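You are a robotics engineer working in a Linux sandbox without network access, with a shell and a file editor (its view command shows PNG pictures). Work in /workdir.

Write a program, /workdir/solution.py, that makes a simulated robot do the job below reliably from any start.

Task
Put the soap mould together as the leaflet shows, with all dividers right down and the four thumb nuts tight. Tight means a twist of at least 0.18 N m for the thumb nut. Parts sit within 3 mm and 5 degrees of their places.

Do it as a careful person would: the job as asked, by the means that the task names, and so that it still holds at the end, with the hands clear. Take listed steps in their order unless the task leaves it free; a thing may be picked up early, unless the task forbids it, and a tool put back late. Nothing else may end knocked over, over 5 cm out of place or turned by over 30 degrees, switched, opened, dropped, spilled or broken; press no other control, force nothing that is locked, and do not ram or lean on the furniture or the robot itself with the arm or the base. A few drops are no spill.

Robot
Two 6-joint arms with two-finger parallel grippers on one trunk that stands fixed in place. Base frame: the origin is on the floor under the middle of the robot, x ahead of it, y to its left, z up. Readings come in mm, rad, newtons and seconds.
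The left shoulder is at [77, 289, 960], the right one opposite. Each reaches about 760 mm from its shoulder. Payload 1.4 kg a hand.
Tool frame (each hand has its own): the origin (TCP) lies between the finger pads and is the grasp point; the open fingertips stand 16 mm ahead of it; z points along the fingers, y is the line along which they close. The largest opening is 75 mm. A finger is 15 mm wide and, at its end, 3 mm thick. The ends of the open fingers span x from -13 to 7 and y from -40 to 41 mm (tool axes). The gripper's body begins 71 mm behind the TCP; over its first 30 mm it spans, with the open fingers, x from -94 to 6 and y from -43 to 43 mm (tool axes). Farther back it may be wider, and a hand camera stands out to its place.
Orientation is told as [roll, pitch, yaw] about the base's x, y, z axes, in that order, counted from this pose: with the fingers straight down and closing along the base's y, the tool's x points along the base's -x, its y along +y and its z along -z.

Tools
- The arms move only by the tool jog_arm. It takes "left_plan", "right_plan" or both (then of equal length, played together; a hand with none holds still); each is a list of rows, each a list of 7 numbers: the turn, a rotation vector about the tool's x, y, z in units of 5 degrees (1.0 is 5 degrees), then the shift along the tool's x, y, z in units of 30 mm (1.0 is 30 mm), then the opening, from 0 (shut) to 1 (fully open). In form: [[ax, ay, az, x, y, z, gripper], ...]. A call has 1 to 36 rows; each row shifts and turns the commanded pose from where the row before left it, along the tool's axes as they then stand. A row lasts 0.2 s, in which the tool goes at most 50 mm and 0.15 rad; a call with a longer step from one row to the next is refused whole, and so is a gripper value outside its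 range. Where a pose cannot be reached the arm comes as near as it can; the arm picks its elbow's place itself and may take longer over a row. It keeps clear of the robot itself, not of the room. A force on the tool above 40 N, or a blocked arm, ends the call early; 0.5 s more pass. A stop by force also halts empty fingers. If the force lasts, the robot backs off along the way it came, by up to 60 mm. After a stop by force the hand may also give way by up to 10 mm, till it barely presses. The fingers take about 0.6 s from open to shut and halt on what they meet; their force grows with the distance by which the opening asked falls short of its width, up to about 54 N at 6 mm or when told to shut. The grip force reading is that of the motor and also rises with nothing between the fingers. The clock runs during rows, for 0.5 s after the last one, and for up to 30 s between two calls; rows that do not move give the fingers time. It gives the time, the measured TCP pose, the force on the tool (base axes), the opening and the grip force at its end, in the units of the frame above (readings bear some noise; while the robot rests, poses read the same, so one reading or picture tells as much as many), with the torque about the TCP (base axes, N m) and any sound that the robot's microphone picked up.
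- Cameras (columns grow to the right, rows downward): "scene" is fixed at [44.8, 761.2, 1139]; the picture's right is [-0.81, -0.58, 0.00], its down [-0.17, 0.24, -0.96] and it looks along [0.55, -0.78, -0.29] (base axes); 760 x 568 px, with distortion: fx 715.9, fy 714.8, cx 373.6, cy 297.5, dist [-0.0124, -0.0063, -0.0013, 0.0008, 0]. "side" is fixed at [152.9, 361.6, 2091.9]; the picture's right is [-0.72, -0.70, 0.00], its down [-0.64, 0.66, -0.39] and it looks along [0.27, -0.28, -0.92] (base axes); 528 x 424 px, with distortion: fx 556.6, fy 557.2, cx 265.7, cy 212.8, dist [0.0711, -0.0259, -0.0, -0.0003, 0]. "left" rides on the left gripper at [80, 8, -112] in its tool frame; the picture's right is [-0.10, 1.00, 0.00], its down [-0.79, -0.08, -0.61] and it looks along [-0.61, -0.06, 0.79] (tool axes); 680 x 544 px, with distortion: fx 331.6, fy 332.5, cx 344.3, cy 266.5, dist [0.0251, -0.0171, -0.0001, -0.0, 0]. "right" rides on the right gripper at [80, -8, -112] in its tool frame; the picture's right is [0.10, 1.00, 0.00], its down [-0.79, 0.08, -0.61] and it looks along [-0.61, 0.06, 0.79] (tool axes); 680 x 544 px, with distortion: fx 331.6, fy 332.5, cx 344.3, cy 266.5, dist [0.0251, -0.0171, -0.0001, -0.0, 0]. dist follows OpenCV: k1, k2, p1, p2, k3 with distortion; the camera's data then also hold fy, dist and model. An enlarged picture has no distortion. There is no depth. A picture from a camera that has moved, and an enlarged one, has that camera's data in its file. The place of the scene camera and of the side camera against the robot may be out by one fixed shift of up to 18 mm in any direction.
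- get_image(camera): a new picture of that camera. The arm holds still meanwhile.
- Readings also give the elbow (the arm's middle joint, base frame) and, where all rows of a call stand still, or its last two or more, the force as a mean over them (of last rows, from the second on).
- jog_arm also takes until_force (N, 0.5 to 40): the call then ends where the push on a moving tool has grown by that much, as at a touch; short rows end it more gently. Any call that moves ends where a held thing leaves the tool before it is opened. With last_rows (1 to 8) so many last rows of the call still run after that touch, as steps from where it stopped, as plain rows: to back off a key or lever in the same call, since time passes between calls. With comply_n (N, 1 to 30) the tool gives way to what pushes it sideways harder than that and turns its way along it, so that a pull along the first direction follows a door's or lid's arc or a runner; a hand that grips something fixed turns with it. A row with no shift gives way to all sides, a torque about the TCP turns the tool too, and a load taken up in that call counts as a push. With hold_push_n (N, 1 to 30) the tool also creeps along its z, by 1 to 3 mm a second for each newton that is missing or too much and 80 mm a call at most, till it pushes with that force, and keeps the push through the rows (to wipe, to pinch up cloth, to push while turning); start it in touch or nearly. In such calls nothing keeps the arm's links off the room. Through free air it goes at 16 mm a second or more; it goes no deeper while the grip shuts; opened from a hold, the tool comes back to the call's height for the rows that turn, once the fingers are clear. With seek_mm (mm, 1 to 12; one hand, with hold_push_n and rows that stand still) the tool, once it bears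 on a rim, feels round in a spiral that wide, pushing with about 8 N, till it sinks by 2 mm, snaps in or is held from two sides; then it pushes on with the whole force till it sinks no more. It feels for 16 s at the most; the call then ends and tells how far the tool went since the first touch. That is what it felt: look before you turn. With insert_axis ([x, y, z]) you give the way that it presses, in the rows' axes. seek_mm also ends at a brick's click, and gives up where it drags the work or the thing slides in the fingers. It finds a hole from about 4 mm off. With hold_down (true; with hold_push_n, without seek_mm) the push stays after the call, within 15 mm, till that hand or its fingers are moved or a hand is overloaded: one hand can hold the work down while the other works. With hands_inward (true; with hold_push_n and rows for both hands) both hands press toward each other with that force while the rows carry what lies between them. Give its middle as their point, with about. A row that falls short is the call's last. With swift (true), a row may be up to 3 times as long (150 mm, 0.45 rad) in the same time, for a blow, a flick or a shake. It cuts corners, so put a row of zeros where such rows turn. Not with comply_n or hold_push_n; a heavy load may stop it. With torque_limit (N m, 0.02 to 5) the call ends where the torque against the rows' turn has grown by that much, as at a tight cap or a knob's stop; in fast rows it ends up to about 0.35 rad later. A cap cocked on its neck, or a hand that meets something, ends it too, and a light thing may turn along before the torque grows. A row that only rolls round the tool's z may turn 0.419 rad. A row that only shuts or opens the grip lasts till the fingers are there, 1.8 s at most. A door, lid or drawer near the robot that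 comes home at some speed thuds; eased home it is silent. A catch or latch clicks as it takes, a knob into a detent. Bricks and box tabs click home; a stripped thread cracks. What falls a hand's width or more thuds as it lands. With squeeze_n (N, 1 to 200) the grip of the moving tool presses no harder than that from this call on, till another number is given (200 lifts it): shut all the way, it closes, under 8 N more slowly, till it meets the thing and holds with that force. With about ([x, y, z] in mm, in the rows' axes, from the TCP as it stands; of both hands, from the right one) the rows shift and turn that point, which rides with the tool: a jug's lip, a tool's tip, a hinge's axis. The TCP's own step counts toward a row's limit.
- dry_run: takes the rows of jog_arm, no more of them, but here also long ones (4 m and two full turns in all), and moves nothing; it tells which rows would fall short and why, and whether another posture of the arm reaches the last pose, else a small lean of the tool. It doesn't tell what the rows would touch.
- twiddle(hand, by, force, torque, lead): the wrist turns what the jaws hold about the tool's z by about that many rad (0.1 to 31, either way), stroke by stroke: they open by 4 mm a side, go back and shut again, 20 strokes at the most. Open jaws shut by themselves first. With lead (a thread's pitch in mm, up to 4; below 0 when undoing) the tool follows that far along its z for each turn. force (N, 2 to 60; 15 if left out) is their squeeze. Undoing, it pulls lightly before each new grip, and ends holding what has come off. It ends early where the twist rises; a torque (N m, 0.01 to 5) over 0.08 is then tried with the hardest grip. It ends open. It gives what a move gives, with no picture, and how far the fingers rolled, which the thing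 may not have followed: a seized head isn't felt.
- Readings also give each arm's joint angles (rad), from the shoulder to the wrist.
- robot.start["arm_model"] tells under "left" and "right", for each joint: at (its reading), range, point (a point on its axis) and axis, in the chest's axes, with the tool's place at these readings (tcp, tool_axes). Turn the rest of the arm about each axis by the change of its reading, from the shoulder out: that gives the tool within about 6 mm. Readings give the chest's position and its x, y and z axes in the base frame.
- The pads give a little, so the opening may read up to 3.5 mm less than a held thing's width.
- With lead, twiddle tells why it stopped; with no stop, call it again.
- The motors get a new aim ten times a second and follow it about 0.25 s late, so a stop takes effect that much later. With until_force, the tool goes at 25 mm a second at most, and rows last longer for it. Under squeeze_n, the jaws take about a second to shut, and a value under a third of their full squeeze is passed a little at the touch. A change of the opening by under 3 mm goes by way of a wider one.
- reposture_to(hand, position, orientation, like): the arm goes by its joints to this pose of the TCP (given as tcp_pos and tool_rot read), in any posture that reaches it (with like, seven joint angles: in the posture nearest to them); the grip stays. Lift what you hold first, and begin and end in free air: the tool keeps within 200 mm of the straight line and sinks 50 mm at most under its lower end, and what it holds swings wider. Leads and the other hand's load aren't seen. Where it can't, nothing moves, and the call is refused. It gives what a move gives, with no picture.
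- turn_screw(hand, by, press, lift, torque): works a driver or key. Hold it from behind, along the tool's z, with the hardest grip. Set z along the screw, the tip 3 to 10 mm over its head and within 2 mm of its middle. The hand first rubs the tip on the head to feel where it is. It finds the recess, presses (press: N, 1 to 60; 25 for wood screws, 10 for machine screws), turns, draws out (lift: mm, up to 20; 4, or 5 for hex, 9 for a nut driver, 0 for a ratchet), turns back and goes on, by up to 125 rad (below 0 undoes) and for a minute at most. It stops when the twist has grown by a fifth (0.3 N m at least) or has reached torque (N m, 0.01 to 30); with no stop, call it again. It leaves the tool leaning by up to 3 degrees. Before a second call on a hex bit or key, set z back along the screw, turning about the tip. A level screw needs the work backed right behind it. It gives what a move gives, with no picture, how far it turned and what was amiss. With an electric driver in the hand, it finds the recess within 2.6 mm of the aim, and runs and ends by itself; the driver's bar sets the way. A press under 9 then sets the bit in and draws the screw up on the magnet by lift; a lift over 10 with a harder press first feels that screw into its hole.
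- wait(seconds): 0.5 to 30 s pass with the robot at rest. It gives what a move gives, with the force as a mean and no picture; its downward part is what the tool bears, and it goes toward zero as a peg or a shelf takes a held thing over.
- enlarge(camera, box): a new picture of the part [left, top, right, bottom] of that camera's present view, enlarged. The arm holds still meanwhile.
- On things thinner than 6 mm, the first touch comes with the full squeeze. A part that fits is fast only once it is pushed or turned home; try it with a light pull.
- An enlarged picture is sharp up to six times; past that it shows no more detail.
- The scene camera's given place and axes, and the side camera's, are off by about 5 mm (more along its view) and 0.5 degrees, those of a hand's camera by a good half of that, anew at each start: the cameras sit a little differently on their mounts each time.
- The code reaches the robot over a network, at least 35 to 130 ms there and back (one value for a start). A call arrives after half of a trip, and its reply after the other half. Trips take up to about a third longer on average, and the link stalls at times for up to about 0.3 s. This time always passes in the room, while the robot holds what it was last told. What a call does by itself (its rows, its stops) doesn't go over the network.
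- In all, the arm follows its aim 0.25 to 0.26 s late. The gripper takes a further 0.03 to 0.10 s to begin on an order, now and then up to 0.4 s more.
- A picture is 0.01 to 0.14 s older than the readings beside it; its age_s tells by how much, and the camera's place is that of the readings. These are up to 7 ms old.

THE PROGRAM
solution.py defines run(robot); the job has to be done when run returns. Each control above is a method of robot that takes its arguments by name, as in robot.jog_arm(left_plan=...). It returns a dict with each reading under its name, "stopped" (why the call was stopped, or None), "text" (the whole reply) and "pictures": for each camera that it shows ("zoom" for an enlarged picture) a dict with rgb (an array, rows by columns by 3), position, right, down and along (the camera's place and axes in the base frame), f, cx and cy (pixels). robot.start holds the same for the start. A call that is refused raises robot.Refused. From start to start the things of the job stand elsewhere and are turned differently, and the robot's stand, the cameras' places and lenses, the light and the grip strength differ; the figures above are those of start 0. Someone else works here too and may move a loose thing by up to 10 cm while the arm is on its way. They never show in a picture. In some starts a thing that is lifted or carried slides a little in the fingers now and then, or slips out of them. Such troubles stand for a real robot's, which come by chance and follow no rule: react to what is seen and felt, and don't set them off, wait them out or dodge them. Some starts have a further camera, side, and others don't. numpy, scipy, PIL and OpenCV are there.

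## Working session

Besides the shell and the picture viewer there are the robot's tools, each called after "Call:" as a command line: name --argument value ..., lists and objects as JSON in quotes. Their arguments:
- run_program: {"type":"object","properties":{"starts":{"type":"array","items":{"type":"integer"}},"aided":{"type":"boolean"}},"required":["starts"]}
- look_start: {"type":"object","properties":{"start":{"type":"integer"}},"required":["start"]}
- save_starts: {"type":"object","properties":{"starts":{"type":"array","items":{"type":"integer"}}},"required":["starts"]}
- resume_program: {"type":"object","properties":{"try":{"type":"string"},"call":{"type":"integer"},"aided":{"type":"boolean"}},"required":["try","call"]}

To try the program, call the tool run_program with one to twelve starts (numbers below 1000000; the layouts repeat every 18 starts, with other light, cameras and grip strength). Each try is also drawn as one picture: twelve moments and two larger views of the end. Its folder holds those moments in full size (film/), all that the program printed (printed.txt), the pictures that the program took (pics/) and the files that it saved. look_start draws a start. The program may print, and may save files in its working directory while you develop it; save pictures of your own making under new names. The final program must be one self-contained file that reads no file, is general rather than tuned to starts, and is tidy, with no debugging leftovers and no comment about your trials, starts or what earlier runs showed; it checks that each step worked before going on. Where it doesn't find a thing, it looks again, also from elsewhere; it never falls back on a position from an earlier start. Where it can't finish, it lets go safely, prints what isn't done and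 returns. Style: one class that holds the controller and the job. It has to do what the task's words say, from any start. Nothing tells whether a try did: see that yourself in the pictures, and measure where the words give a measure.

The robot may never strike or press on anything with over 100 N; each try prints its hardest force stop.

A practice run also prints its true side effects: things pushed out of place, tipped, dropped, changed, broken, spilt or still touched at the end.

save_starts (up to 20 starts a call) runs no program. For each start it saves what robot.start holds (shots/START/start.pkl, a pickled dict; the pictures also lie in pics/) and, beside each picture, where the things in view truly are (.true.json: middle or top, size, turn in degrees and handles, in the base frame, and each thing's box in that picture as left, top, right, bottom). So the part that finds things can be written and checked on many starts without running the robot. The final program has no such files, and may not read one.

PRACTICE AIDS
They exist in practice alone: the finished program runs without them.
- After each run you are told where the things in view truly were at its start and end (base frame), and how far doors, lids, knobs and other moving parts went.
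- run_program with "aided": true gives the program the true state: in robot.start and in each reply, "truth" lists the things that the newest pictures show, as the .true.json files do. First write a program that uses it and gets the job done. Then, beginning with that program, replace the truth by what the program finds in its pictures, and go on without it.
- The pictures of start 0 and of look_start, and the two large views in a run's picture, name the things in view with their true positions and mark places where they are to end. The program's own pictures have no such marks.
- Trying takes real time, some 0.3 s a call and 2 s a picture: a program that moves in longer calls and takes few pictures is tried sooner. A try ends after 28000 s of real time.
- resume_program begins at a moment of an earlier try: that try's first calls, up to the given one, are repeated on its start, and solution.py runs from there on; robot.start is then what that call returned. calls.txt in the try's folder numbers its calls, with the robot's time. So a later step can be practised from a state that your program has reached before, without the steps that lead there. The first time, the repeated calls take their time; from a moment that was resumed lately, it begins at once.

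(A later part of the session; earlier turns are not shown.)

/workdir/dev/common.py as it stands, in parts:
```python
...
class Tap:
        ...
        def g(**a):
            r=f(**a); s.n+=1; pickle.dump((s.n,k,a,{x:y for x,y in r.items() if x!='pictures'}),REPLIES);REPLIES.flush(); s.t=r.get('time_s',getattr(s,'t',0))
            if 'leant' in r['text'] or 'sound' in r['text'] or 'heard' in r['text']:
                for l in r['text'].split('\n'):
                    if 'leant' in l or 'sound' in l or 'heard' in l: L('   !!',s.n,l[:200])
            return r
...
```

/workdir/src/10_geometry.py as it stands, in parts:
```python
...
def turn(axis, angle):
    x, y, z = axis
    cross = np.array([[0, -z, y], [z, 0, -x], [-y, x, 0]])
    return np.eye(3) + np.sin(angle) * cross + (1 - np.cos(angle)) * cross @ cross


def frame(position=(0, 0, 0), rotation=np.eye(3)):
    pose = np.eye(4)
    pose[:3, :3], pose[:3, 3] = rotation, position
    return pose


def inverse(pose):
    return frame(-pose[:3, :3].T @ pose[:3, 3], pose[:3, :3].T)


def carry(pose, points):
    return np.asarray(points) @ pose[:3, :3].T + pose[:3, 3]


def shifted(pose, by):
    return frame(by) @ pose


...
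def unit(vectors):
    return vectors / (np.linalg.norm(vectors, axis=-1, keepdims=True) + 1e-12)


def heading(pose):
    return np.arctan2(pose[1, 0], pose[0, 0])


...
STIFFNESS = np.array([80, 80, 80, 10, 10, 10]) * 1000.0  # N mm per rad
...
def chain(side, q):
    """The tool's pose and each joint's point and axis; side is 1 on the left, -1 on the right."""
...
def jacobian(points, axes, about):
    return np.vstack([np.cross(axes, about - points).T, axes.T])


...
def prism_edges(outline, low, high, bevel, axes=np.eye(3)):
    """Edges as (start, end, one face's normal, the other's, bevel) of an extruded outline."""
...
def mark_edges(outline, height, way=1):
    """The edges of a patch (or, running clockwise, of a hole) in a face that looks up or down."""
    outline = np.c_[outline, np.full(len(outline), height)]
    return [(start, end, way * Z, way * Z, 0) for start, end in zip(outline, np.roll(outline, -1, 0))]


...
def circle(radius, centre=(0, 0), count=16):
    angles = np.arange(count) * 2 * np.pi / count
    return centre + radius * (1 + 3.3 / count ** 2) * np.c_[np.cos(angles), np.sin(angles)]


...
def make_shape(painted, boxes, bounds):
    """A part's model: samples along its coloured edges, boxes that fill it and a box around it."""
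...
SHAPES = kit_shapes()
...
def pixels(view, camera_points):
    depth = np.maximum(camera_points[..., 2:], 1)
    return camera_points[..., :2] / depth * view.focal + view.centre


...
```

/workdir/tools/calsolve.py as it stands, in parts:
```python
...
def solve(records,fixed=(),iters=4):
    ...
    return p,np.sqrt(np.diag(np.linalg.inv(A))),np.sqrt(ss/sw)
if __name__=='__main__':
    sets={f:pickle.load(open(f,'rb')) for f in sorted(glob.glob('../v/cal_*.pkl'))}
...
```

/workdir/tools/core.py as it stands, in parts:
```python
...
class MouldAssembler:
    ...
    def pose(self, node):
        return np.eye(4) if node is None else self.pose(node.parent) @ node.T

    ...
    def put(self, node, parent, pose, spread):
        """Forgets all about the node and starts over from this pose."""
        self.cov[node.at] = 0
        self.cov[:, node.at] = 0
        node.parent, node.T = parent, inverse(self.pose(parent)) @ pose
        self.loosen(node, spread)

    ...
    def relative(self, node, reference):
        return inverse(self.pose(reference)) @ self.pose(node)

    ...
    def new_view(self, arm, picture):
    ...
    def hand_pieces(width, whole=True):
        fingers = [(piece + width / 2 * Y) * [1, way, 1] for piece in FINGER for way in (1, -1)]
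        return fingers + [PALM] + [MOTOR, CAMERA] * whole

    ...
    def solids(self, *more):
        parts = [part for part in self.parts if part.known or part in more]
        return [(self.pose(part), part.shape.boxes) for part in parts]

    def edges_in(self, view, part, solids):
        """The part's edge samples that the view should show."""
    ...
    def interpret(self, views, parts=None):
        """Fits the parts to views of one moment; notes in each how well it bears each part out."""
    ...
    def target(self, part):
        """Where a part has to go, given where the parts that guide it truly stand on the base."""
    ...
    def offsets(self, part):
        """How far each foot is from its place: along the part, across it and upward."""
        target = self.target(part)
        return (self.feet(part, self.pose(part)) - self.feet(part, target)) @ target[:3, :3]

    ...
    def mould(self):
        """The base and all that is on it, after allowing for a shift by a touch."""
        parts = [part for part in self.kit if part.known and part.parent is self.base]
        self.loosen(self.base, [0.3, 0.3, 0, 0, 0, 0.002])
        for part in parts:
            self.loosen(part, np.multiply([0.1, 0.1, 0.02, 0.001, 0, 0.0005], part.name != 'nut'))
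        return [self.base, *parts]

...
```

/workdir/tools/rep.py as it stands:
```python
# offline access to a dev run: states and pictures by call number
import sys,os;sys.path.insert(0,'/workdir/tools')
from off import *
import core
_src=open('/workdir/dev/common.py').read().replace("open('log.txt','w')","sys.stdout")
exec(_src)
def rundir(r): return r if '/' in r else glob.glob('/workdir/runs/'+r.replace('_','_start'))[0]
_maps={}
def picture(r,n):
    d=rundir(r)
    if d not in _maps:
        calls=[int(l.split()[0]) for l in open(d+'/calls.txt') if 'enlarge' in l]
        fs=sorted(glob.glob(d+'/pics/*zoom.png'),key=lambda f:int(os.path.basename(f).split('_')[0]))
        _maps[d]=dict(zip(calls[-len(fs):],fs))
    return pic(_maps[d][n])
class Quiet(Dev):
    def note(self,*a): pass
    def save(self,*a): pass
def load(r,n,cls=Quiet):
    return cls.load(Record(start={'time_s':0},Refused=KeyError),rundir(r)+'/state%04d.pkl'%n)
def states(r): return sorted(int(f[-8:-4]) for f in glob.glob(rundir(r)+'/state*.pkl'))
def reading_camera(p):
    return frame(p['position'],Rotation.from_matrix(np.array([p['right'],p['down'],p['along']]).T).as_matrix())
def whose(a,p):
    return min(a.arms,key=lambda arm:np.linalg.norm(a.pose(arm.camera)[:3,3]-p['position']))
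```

View /workdir/v/m.jpg

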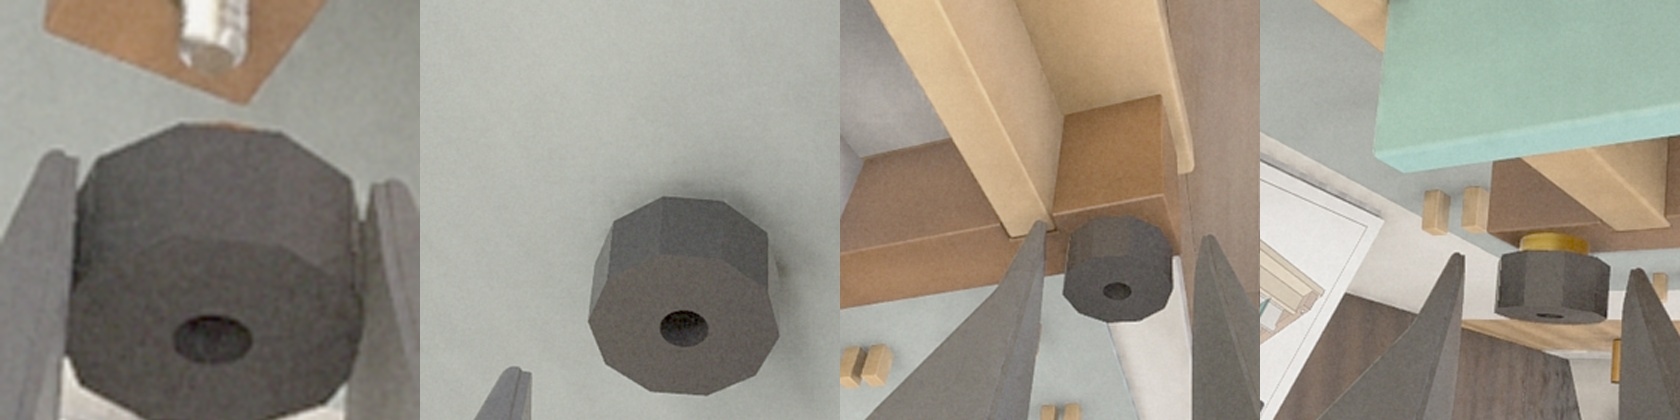

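```bash
cd /workdir/tools && cat > t22.py <<'EOF'
from rep import *
import re
def decagon(r=13.0,top=8.5,low=-3.7):
    an=(np.arange(10))*np.pi/5
    knob = [((-a, -b, -3.7), (a, b, 8.5)) for a, b in ((11.8, 4), (8.7, 8.7), (4, 11.6))]
    sh=make_shape([('black', prism_edges(r*np.c_[np.cos(an),np.sin(an)], low, top, 0)+ mark_edges(circle(3.15, count=8)[::-1], top)),('brass', prism_edges(circle(8), -8.5, low, 0))],[*knob, ((-6, -6, -8.5), (6, 6, 0))], ((-13, -13, -8.5), (13, 13, 8.5)))
    o=SHAPES['nut'];sh.corners,sh.skin,sh.flip=o.corners,o.skin,o.flip;sh.detail=np.zeros(len(sh.centres),bool);return sh
if __name__=='__main__':
  shapes=[('circ',SHAPES['nut'],0.001),('dec',decagon(),0.2),('dec12.9',decagon(12.9),0.2)]
  for r in ('020_5','020_1'):
    for n in states(r):
        a=load(r,n);arm=next((x for x in a.arms if x.holding and x.holding.name=='nut'),None)
        calls={int(l.split()[0]):l.split()[3] for l in open(rundir(r)+'/calls.txt')}
        m=n
        if arm is None:
            ns=[p for p in a.kit if p.name=='nut' and p.place is not None and not p.done]
            if not ns or calls[n-1]!='enlarge': continue
            continue
        if calls[n]!='enlarge': continue
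        p=picture(r,n)
        if whose(a,p) is not arm: p=picture(r,n-1)
        out=[]
        for name,sh,rs in shapes:
          for start in ((0,) if name=='circ' else (0,0.31)):
            a=load(r,n);arm=[x for x in a.arms if x.holding][0];nut=arm.holding;nut.shape=sh
            a.put(nut,arm,a.pose(nut)@frame(rotation=turn(Z,start)),[3,3,3,.03,.03,rs])
            v=a.new_view(arm,p);a.interpret([v],[nut,*a.mould()])
            d=(a.pose(nut)[:3,3]-a.target(nut)[:3,3])@a.target(nut)[:3,:3]
            out.append('%s %s %.2f h%.0f'%(name,d.round(1),v.seen[nut][0],np.degrees(heading(a.relative(nut,a.base)))%36))
        print(r,n,' | '.join(out),flush=True)
EOF
python3 t22.py
```

```text
020_5 260 circ [-2.5  2.8  8.2] 0.90 h36 | dec [-2.6  3.1  8.6] 0.91 h33 | dec [-2.5  2.8  8.3] 0.92 h19 | dec12.9 [-2.7  3.3  8.7] 0.93 h32 | dec12.9 [-2.6  3.   8.4] 0.93 h19
020_5 263 circ [-0.  -0.8 11.2] 0.89 h36 | dec [-0.2 -0.4 11.6] 0.90 h32 | dec [-0.1 -0.7 11.3] 0.91 h19 | dec12.9 [-0.3 -0.3 11.7] 0.92 h32 | dec12.9 [-0.1 -0.6 11.4] 0.92 h19
020_5 268 circ [-2.6  3.5  8.7] 0.89 h0 | dec [-2.7  3.6  8.9] 0.91 h32 | dec [-2.6  3.4  8.7] 0.92 h20 | dec12.9 [-2.8  3.8  9.1] 0.92 h32 | dec12.9 [-2.6  3.5  8.8] 0.92 h20
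020_5 272 circ [-0.3  2.  11.8] 0.90 h0 | dec [-0.4  2.2 12. ] 0.91 h34 | dec [-0.3  2.  11.8] 0.90 h19 | dec12.9 [-0.4  2.3 12.1] 0.92 h33 | dec12.9 [-0.3  2.  11.9] 0.91 h19
020_5 276 circ [-0.6 -0.5 11.3] 0.90 h0 | dec [-0.7 -0.2 11.6] 0.92 h31 | dec [-0.6 -0.4 11.4] 0.92 h20 | dec12.9 [-0.8 -0.1 11.7] 0.94 h31 | dec12.9 [-0.7 -0.3 11.5] 0.93 h20
020_5 280 circ [ 0.1  1.8 11.3] 0.89 h35 | dec [-0.1  2.1 11.6] 0.91 h30 | dec [ 0.1  1.8 11.3] 0.92 h19 | dec12.9 [-0.1  2.2 11.7] 0.92 h30 | dec12.9 [ 0.1  1.8 11.4] 0.93 h19
020_5 284 circ [ 0.7  1.  11.2] 0.89 h0 | dec [ 0.5  1.3 11.6] 0.93 h31 | dec [ 0.7  0.9 11.2] 0.92 h20 | dec12.9 [ 0.4  1.4 11.7] 0.94 h31 | dec12.9 [ 0.7  1.  11.3] 0.93 h20
020_5 291 circ [ 0.2  1.4 11. ] 0.88 h36 | dec [ 0.1  1.7 11.3] 0.90 h33 | dec [ 0.2  1.5 11.1] 0.91 h19 | dec12.9 [ 0.1  1.8 11.4] 0.90 h33 | dec12.9 [ 0.2  1.5 11.2] 0.91 h19
020_5 294 circ [-1.8  2.8  7.6] 0.90 h36 | dec [-2.   3.1  8. ] 0.91 h33 | dec [-1.9  2.8  7.8] 0.92 h19 | dec12.9 [-2.   3.2  8.1] 0.92 h33 | dec12.9 [-1.9  2.9  7.8] 0.93 h19
020_5 299 circ [-1.6  2.6  7.4] 0.90 h36 | dec [-1.8  2.9  7.8] 0.92 h33 | dec [-1.6  2.7  7.5] 0.92 h19 | dec12.9 [-1.9  3.1  7.9] 0.92 h33 | dec12.9 [-1.6  2.6  7.5] 0.93 h19
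020_5 449 circ [ 0.9 -0.4  8.8] 0.93 h36 | dec [ 0.9 -0.6  8.8] 0.94 h0 | dec [ 1.1 -0.6  8.8] 0.95 h15 | dec12.9 [ 0.9 -0.6  8.8] 0.94 h1 | dec12.9 [ 1.2 -0.6  8.8] 0.95 h15
020_5 582 circ [-0.6  2.   9.9] 0.94 h36 | dec [-0.8  2.2 10.1] 0.95 h2 | dec [-1.3  2.4 10.5] 0.95 h13 | dec12.9 [-1.1  2.3 10.3] 0.96 h2 | dec12.9 [-1.4  2.5 10.7] 0.96 h12
020_5 585 circ [-0.6  1.3  9.8] 0.92 h36 | dec [-0.8  1.4 10. ] 0.95 h1 | dec [-1.3  1.7 10.5] 0.94 h12 | dec12.9 [-1.1  1.6 10.3] 0.95 h1 | dec12.9 [-1.5  1.8 10.7] 0.95 h11
020_1 396 circ [-0.7 -2.3  8.2] 0.90 h36 | dec [-0.6 -1.9  8.4] 0.93 h35 | dec [-0.5 -1.7  8.5] 0.93 h19 | dec12.9 [-0.5 -1.7  8.5] 0.93 h35 | dec12.9 [-0.5 -1.6  8.6] 0.93 h19
020_1 399 circ [-1.7 -5.6  9.1] 0.91 h35 | dec [-1.6 -5.3  9.2] 0.93 h35 | dec [-1.5 -5.1  9.3] 0.92 h18 | dec12.9 [-1.5 -5.1  9.3] 0.93 h35 | dec12.9 [-1.5 -5.   9.4] 0.92 h19
```

```bash
cd /workdir/tools && cat > t23.py <<'EOF'
from rep import *
ims=[]
for n in (276,268):
    r='020_5';a=load(r,n);nut=a.right.holding
    for m in (n-1,n):
        p=picture(r,m);arm=whose(a,p);v=a.new_view(arm,p);v.blocked[:]=0
        s=4;c=pixels(v,carry(inverse(a.pose(arm.camera)),a.pose(nut)[:3,3]));x0,y0=int(c[0]-60),int(c[1]-60)
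        im=v.rgb[y0:y0+120,x0:x0+120,::-1];im=(255*(im/255.)**.6).astype(np.uint8);im=cv2.resize(im,None,fx=s,fy=s,interpolation=cv2.INTER_CUBIC)
        for b in [q for q in a.parts if q.known]:
            e=a.edges_in(v,b,a.solids())
            if e is None: continue
            for q in e.spots: cv2.circle(im,tuple((((q-[x0,y0])+.5)*s).astype(int).tolist()),2,(0,255,0) if b is not nut else (0,0,255),-1)
        for piece in a.hand_pieces(a.right.width)[:2]:
            for q in pixels(v,carry(inverse(a.pose(arm.camera))@a.right.T,piece)): cv2.circle(im,tuple((((q-[x0,y0])+.5)*s).astype(int).tolist()),3,(255,0,0),-1)
        ims.append(im)
    print('sight in base',unit(a.pose(nut)[:3,3]-a.pose(a.right.camera)[:3,3])@a.target(nut)[:3,:3],'nut in tool',nut.T[:3,3],'cam',a.right.camera.T[:3,3],a.left.camera.T[:3,3])
    for d in (-5,5):
        a=load(r,n);nut=a.right.holding;p=picture(r,n-1);assert whose(a,p) is a.right
        sight=unit(a.pose(nut)[:3,3]-a.pose(a.right.camera)[:3,3]);a.put(nut,a.right,shifted(a.pose(nut),d*sight),[4,4,4,.03,.03,.001])
        v=a.new_view(a.right,p);a.interpret([v],[nut,*a.mould()]);print(d,a.offsets(nut).mean(0),v.seen[nut],nut.T[:3,3])
cv2.imwrite('/workdir/v/m.jpg',np.hstack(ims))
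EOF
python3 t23.py
```

```text
sight in base [ 0.34 -0.7  -0.63] nut in tool [-1.12  0.14 11.67] cam [  82.68   -9.77 -111.62] [  77.01    7.13 -111.15]
-5 [-1.93  2.37 13.46] (0.8033441953517667, 18) [ 1.01 -0.06  8.97]
5 [ 0.44 -2.76  9.6 ] (0.9216280467394155, 18) [-3.13  0.36 14.27]
sight in base [ 0.33 -0.69 -0.64] nut in tool [-1.1   0.13 11.65] cam [  82.68   -9.77 -111.62] [  77.01    7.13 -111.15]
-5 [-4.08  6.36 10.9 ] (0.8085919954382556, 18) [ 1.08 -0.1   8.87]
5 [-1.59  1.09  6.77] (0.9235665701567988, 18) [-3.25  0.38 14.41]
```

View /workdir/v/m.jpg

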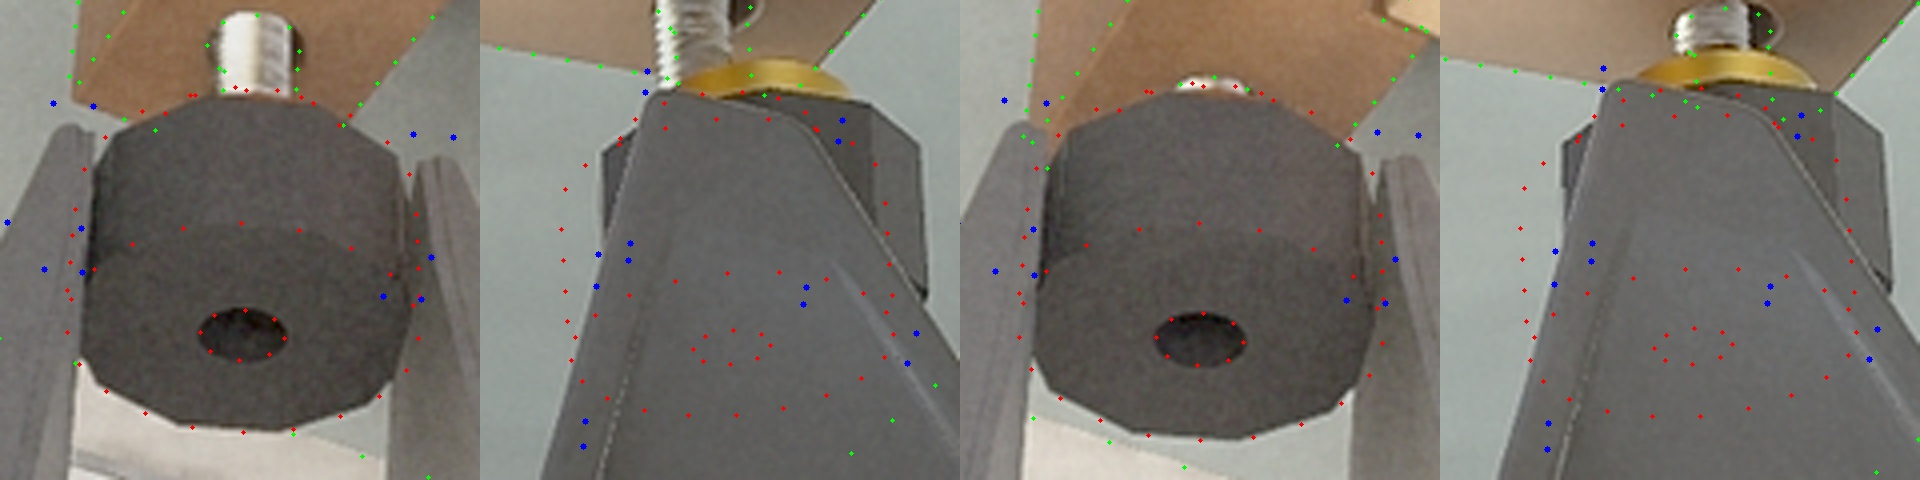

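```bash
cd /workdir && for r in 020_start5 020_start1; do awk '/plan nut/{p=1} p' runs/$r/log.txt | grep "gripped\|onstud\| seen \|plan nut" | cut -c1-130 | sed 's/  */ /g; s/\(\.[0-9][0-9]\)[0-9]*/\1/g; s/, \[[-0-9., ]*\]\]/]/' | awk '/gripped/{print;f=1;next} /plan/{print;next} /onstud/{print "     last",l;next} {if(f)print "     first",$0;f=0;l=$0}'; done
```

```text
248 554.7 plan nut right True 0.8 0.0 [-0.58 0.21 4.8 ] 0.24
253 572.6 gripped 23.8 [ 3.23 2.97 -0.53 -0. 0.01 -0.01]
     first 256 577.9 seen [[-0.7, -1.7, 40.6]] [ 0.55 -1.17 1.54 0.02 0.01 0. ]
     last 303 664.9 seen [[-1.7, 2.7, 7.3]] [ 0.13 -0.2 -0.11 0.01 0. 0. ]
382 847.6 plan nut right True 0.8 0.0 [-0.58 0.21 4.8 ] 0.24
386 857.0 gripped 23.8 [ 1.55 -1.49 -0.63 -0. -0. 0. ]
     first 389 862.7 seen [[-4.6, -1.9, 38.0]] [ 0.71 -0.94 1.3 0.01 0. 0. ]
     last 393 869.8 seen [[-0.5, 1.1, 7.1]] [ 0.74 -0.95 1.31 0.01 0.01 0. ]
438 994.2 plan nut right True 2.9 0.0 [-3.32 1.21 6.04] 0.72
442 1004.4 gripped 23.6 [ 2.61 -0.78 -0.32 0. 0. -0. ]
     first 445 1012.5 seen [[0.2, -0.6, 38.1]] [ 0.44 -0.58 1.55 0. 0. 0. ]
     last 452 1025.2 seen [[-2.1, 1.0, 6.3]] [ 0.52 -0.65 1.47 -0. 0. 0. ]
571 1283.8 plan nut right True 0.8 0.0 [-0.58 0.21 4.8 ] 0.24
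575 1294.5 gripped 24.8 [-0.15 0. -0.26 0. 0. 0. ]
     first 578 1302.9 seen [[3.9, 0.3, 40.7]] [ 0.43 0.08 0.23 0. 0.01 -0. ]
     last 590 1327.2 seen [[0.8, -0.4, 6.8]] [0.44 0.15 0.27 0. 0.01 0. ]
237 518.4 plan nut right True 0.8 0.0 [-0.31 0.53 4.8 ] 0.12
242 536.1 gripped 24.8 [ 1.25 -0.37 -2.31 -0. 0.01 0. ]
     first 245 543.8 seen [[-0.7, -4.6, 40.7]] [ 0.05 -0.19 0.11 0. 0. 0. ]
     last 249 550.2 seen [[-1.0, 1.0, 6.7]] [-0.02 -0.25 0.09 0.01 0. 0. ]
301 678.7 plan nut right True 0.8 0.0 [-0.58 0.21 4.8 ] 0.24
305 687.5 gripped 23.8 [-0.82 -1.54 -2.55 0. -0. 0. ]
     first 308 693.1 seen [[-3.2, -3.5, 39.9]] [-0.15 -0.05 -0.44 0.01 0.01 -0. ]
     last 312 700.6 seen [[-0.5, 0.7, 6.7]] [-0.16 0.02 -0.53 0.01 0.01 0. ]
357 821.3 plan nut right False 3.4 0.0 [-0.58 -0.21 4.8 ] 0.24
373 847.0 plan nut right False 3.4 0.0 [-0.58 0.21 4.8 ] 0.24
378 861.2 gripped 24.0 [ 0.48 2.88 -0.62 0. 0. -0. ]
384 872.7 plan nut left True 1.4 0.0 [-1.98 0. 5.93] 0.52
389 890.6 gripped 24.8 [ 1.62 -3.04 -1.06 0. 0. 0. ]
     first 392 898.2 seen [[-0.6, -1.0, 42.8]] [-0.19 -0.27 1.75 -0. -0. 0. ]
     last 404 922.2 seen [[-0.1, -0.8, 5.9]] [-0.2 -0.13 1.83 -0.01 0. -0. ]
447 1044.6 plan nut right True 1.8 0.0 [-1.86 0.68 5.93] 0.48
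452 1058.5 gripped 23.8 [-1.71 3.7 -1.17 -0. -0.01 -0. ]
     first 455 1067.4 seen [[1.9, 2.8, 39.0]] [-0.28 0.09 -0.64 -0.01 0.01 0. ]
     last 459 1074.2 seen [[-0.7, 0.4, 6.4]] [-0.33 0.03 -0.66 -0.01 0.01 -0. ]
```

```bash
cd /workdir/tools && cat > t24.py <<'EOF'
from rep import *
for r in ('020_5','020_1'):
    F=pickle.load(open(rundir(r)+'/follows.pkl','rb'));R={};f=open(rundir(r)+'/replies.pkl','rb')
    while 1:
        try: n,k,a,rr=pickle.load(f);R[n]=(k,a,rr)
        except EOFError: break
    for side,name in ((-1,'right'),(1,'left')):
        E=[];T=[];H=[]
        for x in F:
            if x['side']!=side or 'swift' in R[x['n']][1] or R[x['n']][0]!='jog_arm': continue
            rr=R[x['n']][2];pose,pts,ax=chain(side,x['q']);W=np.r_[np.array(rr[name+'_force'])/1000,rr[name+'_wrist_torque']]
            E.append((x['aim']-x['q'])*1000);T.append(jacobian(pts,ax,pose[:3,3]).T@W)
        E=np.array(E);T=np.array(T);out=[]
        for j in range(6):
            A=np.c_[E[:,j],np.ones(len(E))];c=np.linalg.lstsq(A,T[:,j],rcond=None)[0];out.append('k%.1f o%.2f s%.2f'%(c[0]*1000,c[1],(T[:,j]-A@c).std()))
        print(r,name,len(E),' | '.join(out))
        print('    lag',(np.median([x['lag'] for x in F if x['side']==side],0)*1000).round(1).tolist())
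        print('    e6',np.percentile(E[:,5],[5,20,80,95]).round(1),'e5',np.percentile(E[:,4],[5,20,80,95]).round(1))
EOF
python3 t24.py
```

```text
020_5 right 125 k-30.0 o-0.08 s0.32 | k-38.9 o-0.35 s1.41 | k-80.3 o0.04 s1.15 | k5.1 o-0.04 s1.24 | k-2.0 o-0.00 s0.15 | k-7.1 o-0.01 s0.13
    lag [[5.8, 21.6, 18.5, 13.0, 14.0, 5.5], [-7.1, -31.0, -15.0, -18.0, -13.6, -9.7]]
    e6 [-15.8 -12.6   9.3  14.3] e5 [-17.5 -13.7  11.7  16.1]
020_5 left 92 k-42.2 o0.07 s0.37 | k-12.4 o0.30 s1.40 | k-95.7 o0.02 s1.26 | k-3.1 o0.48 s1.63 | k-3.3 o-0.04 s0.19 | k-3.6 o-0.05 s0.26
    lag [[8.1, 20.8, 10.7, 13.0, 13.8, 13.1], [-5.3, -31.0, -14.2, -12.5, -14.4, -10.7]]
    e6 [-14.1 -10.5  13.7  17.8] e5 [-17.6 -14.2  15.7  20.2]
020_1 right 100 k-40.0 o-0.12 s0.34 | k-32.5 o0.09 s1.18 | k-80.1 o0.16 s1.00 | k-7.2 o0.07 s1.17 | k-1.6 o-0.01 s0.21 | k-7.3 o-0.02 s0.11
    lag [[5.5, 22.5, 13.9, 16.1, 13.5, 9.6], [-9.6, -31.0, -21.5, -12.1, -14.1, -13.7]]
    e6 [-20.5 -15.1  12.   15.8] e5 [-20.3 -15.3  12.4  16.6]
020_1 left 92 k-43.6 o-0.03 s0.34 | k-30.4 o0.11 s1.19 | k-80.1 o-0.10 s0.97 | k4.2 o0.21 s1.13 | k-1.5 o-0.02 s0.19 | k-6.0 o-0.01 s0.15
    lag [[5.4, 23.7, 11.7, 16.3, 13.0, 8.7], [-5.9, -28.7, -23.0, -9.8, -15.0, -11.8]]
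    e6 [-16.3 -12.9   9.7  13.3] e5 [-18.9 -14.6  10.9  17. ]
```

```bash
cd /workdir && grep -h " tighten " runs/020_start1/log.txt runs/018_start*/log.txt | sed 's/  */ /g' | cut -d' ' -f1,4- | paste -sd'|' | fold -w 3000; awk '$1<440' runs/020_start5/log.txt | grep " tighten " | sed 's/  */ /g' | cut -d' ' -f1,4- | paste -sd'|'; cd tools; cat > t25.py <<'EOF'
from rep import *
for r in ('020_5','020_1'):
    F=pickle.load(open(rundir(r)+'/follows.pkl','rb'));R={};f=open(rundir(r)+'/replies.pkl','rb')
    while 1:
        try: n,k,a,rr=pickle.load(f);R[n]=(k,a,rr)
        except EOFError: break
    for side,name in ((-1,'right'),(1,'left')):
        res={}
        for x in F:
            if x['side']!=side or 'swift' in R[x['n']][1] or R[x['n']][0]!='jog_arm' or x['hold']: continue
            rr=R[x['n']][2];pose,pts,ax=chain(side,x['q']);J=jacobian(pts,ax,pose[:3,3]);J[:3]/=1000;tau=STIFFNESS/1000*(x['aim']-x['q'])
            W=np.r_[rr[name+'_force'],rr[name+'_wrist_torque']]
            res.setdefault('W',[]).append(W)
            res.setdefault('inv',[]).append(-np.linalg.solve(J.T,tau))
            res.setdefault('sep',[]).append(-np.r_[np.linalg.pinv(J[:3].T)@tau,np.linalg.pinv(J[3:].T)@tau])
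            res.setdefault('wrist',[]).append(-np.r_[np.linalg.solve(J[:3,:3].T,tau[:3]),np.linalg.solve(J[3:,3:].T,tau[3:])])
            for lam in (.05,.1,.2,.4):
                res.setdefault('d%.2f'%lam,[]).append(-np.linalg.solve(J@J.T+lam**2*np.eye(6),J@tau))
        W=np.array(res.pop('W'));print(r,name,len(W),'sd',W.std(0).round(2))
        for k,v in res.items():
            v=np.array(v);g=(v*W).sum(0)/(v*v).sum(0);print('   ',k,'gain',g.round(2),'res',(W-g*v).std(0).round(2))
        break
EOF
python3 t25.py
```

```text
282 0.11 0.2 24.0 -1.106 [ 2. -36. 15. -13. 26. 36.]|283 0.11 0.22 24.0 -1.124 [ 3. -37. 16. -14. 27. 32.]|284 0.11 0.22 24.0 -1.135 [ 3. -32. 6. -5. 28. 30.]|285 0.11 0.2 24.0 -1.146 [ 3. -32. 7. -6. 28. 29.]|286 0.11 0.2 23.8 -1.156 [ 3. -32. 6. -6. 29. 32.]|287 0.11 0.18 23.8 -1.166 [ 4. -32. 6. -6. 31. 36.]|288 0.11 0.21 23.8 -1.181 [ 4. -32. 7. -7. 32. 36.]|289 0.11 0.25 23.8 -1.196 [ 4. -32. 6. -7. 33. 32.]|290 0.11 0.17 23.8 -1.205 [ 4. -32. 7. -8. 32. 31.]|291 0.11 0.26 23.8 -1.216 [ 4. -32. 7. -8. 35. 36.]|292 0.11 0.24 23.8 -1.225 [ 5. -32. 7. -8. 36. 36.]|293 0.11 0.27 23.8 -1.235 [ 5. -32. 7. -8. 36. 34.]|294 0.11 0.19 23.8 -1.243 [ 4. -32. 7. -8. 34. 33.]|295 0.11 0.23 23.8 -1.254 [ 5. -33. 7. -9. 36. 37.]|296 0.11 0.23 23.8 -1.262 [ 5. -32. 5. -8. 36. 38.]|297 0.11 0.29 23.8 -1.273 [ 5. -32. 5. -7. 36. 35.]|345 0.11 0.24 24.8 -0.893 [ 4. -26. 10. -12. 26. 33.]|346 0.11 0.2 24.8 -0.904 [ 4. -26. 10. -13. 23. 30.]|347 0.11 0.19 24.8 -0.914 [ 5. -26. 9. -13. 26. 33.]|348 0.11 0.24 24.8 -0.925 [ 5. -26. 10. -14. 28. 37.]|349 0.11 0.23 24.8 -0.935 [ 5. -26. 10. -13. 28. 36.]|350 0.11 0.24 24.8 -0.944 [ 5. -25. 9. -12. 28. 36.]|351 0.11 0.21 24.8 -0.954 [ 6. -26. 10. -13. 28. 34.]|352 0.11 0.16 24.8 -0.962 [ 6. -25. 9. -12. 31. 37.]|353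 0.11 0.3 24.8 -0.979 [ 7. -26. 9. -13. 33. 40.]|438 0.1 0.21 24.0 -1.853 [ -3. -30. 3. -8. -22. -38.]|439 0.1 0.22 24.0 -1.865 [ -3. -30. 3. -8. -21. -37.]|440 0.1 0.2 24.0 -1.876 [ -3. -30. 3. -8. -20. -36.]|441 0.1 0.22 23.8 -1.889 [ -3. -30. 3. -8. -21. -36.]|442 0.1 0.2 23.8 -1.9 [ -3. -30. 2. -8. -21. -36.]|443 0.1 0.29 23.8 -1.912 [ -2. -30. 2. -7. -21. -36.]|516 0.1 0.28 24.9 -0.552 [ 9. -39. 18. -18. 32. 28.]
335 0.08 0.03 24.1 -1.251 [ -1. -32. 5. -11. 16. 13.]|336 0.08 0.01 24.1 -1.284 [ 0. -32. 4. -9. 19. 16.]|337 0.08 0.08 24.1 -1.33 [ -1. -31. 2. -9. 20. 11.]|338 0.08 0.06 24.1 -1.356 [ -1. -30. 0. -6. 22. 15.]|339 0.08 0.07 24.1 -1.393 [ 0. -28. -3. -3. 23. 12.]|340 0.08 0.04 24.1 -1.423 [ 2. -28. -5. -2. 25. 13.]|351 0.08 0.22 24.8 -1.228 [ 4. -33. 6. -9. 24. 33.]|352 0.08 0.25 24.8 -1.239 [ 2. -33. 5. -8. 24. 31.]|353 0.08 0.22 24.8 -1.249 [ 2. -32. 4. -8. 23. 30.]|354 0.08 0.27 24.8 -1.26 [ 2. -32. 4. -7. 24. 29.]|355 0.08 0.17 24.8 -1.267 [ 2. -32. 3. -7. 24. 30.]|356 0.08 0.27 24.8 -1.276 [ 3. -31. 2. -6. 27. 38.]|357 0.08 0.24 24.8 -1.287 [ 3. -31. 1. -5. 27. 36.]|358 0.08 0.26 24.8 -1.298 [ 3. -31. 1. -5. 26. 33.]|359 0.08 0.22 24.8 -1.306 [ 3. -31. 0. -5. 26. 33.]|360 0.08 0.25 24.8 -1.317 [ 3. -30. -0. -4. 27. 32.]|361 0.08 0.24 24.8 -1.326 [ 2. -30. 0. -5. 25. 31.]|362 0.08 0.22 24.8 -1.335 [ 3. -30. -1. -4. 25. 30.]|363 0.08 0.28 24.8 -1.344 [ 3. -30. -2. -4. 26. 32.]|364 0.08 0.23 24.8 -1.353 [ 3. -29. -2. -3. 26. 31.]|365 0.08 0.25 24.8 -1.361 [ 3. -29. -3. -3. 26. 31.]|366 0.08 0.23 24.8 -1.369 [ 3. -28. -4. -2. 27. 31.]|377 0.11 0.22 24.6 -1.218 [ 3. -36. 10. -11. 24. 42.]|378 0.11 0.29 24.6 -1.227 [ 2. -35. 10. -11. 25. 42.]|426 0.11 0.25 24.8 -1.062 [ 3. -25. 9. -11. 21. 35.]|427 0.11 0.19 24.8 -1.073 [ 2. -24. 9. -11. 20. 32.]|428 0.11 0.23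 24.8 -1.082 [ 3. -24. 8. -10. 22. 38.]|429 0.11 0.21 24.8 -1.093 [ 2. -24. 8. -10. 21. 36.]|430 0.11 0.25 24.8 -1.102 [ 2. -23. 7. -9. 23. 38.]|431 0.11 0.17 24.8 -1.111 [ 2. -23. 7. -9. 22. 37.]|432 0.11 0.25 24.8 -1.122 [ 3. -22. 6. -8. 24. 43.]|433 0.11 0.26 24.8 -1.135 [ 3. -23. 6. -8. 24. 39.]|434 0.11 0.28 24.8 -1.143 [ 4. -22. 6. -7. 24. 38.]
020_5 right 59 sd [6.09 3.24 3.11 0.08 0.08 0.08]
    inv gain [0.54 0.52 0.56 0.01 0.01 0.02] res [2.39 1.12 0.88 0.08 0.07 0.08]
    sep gain [ 1.6   1.23  0.37 -0.02 -0.04  0.01] res [2.96 1.81 2.66 0.08 0.08 0.08]
    wrist gain [0.74 0.74 0.17 0.57 0.49 0.48] res [2.76 1.5  2.95 0.02 0.05 0.03]
    d0.05 gain [0.66 0.65 0.63 0.02 0.02 0.07] res [2.5  1.19 0.83 0.08 0.07 0.08]
    d0.10 gain [0.93 0.93 0.74 0.05 0.03 0.22] res [2.76 1.48 1.16 0.07 0.08 0.07]
    d0.20 gain [1.71 1.65 0.9  0.11 0.03 0.22] res [3.09 2.   1.94 0.07 0.08 0.07]
    d0.40 gain [ 4.35  3.64  1.36  0.04 -0.03  0.07] res [3.25 2.41 2.4  0.08 0.08 0.08]
020_1 right 51 sd [5.55 2.97 2.65 0.08 0.08 0.09]
    inv gain [ 0.49  0.46  0.52 -0.   -0.    0.06] res [1.76 1.12 0.75 0.08 0.07 0.08]
    sep gain [ 1.31  0.78  0.33 -0.05 -0.05 -0.  ] res [1.52 1.68 2.09 0.08 0.07 0.09]
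    wrist gain [0.69 0.52 0.2  0.51 0.43 0.47] res [1.56 1.48 2.35 0.03 0.05 0.04]
    d0.05 gain [ 0.59  0.54  0.57 -0.   -0.    0.08] res [1.65 1.09 0.71 0.08 0.07 0.08]
    d0.10 gain [ 0.84  0.72  0.63  0.   -0.01  0.15] res [1.72 1.15 0.92 0.08 0.07 0.07]
    d0.20 gain [ 1.58  1.26  0.76  0.04 -0.02  0.2 ] res [2.04 1.38 1.46 0.08 0.07 0.07]
    d0.40 gain [ 4.08  2.94  1.28  0.   -0.05  0.08] res [2.29 1.68 1.78 0.08 0.07 0.09]
```

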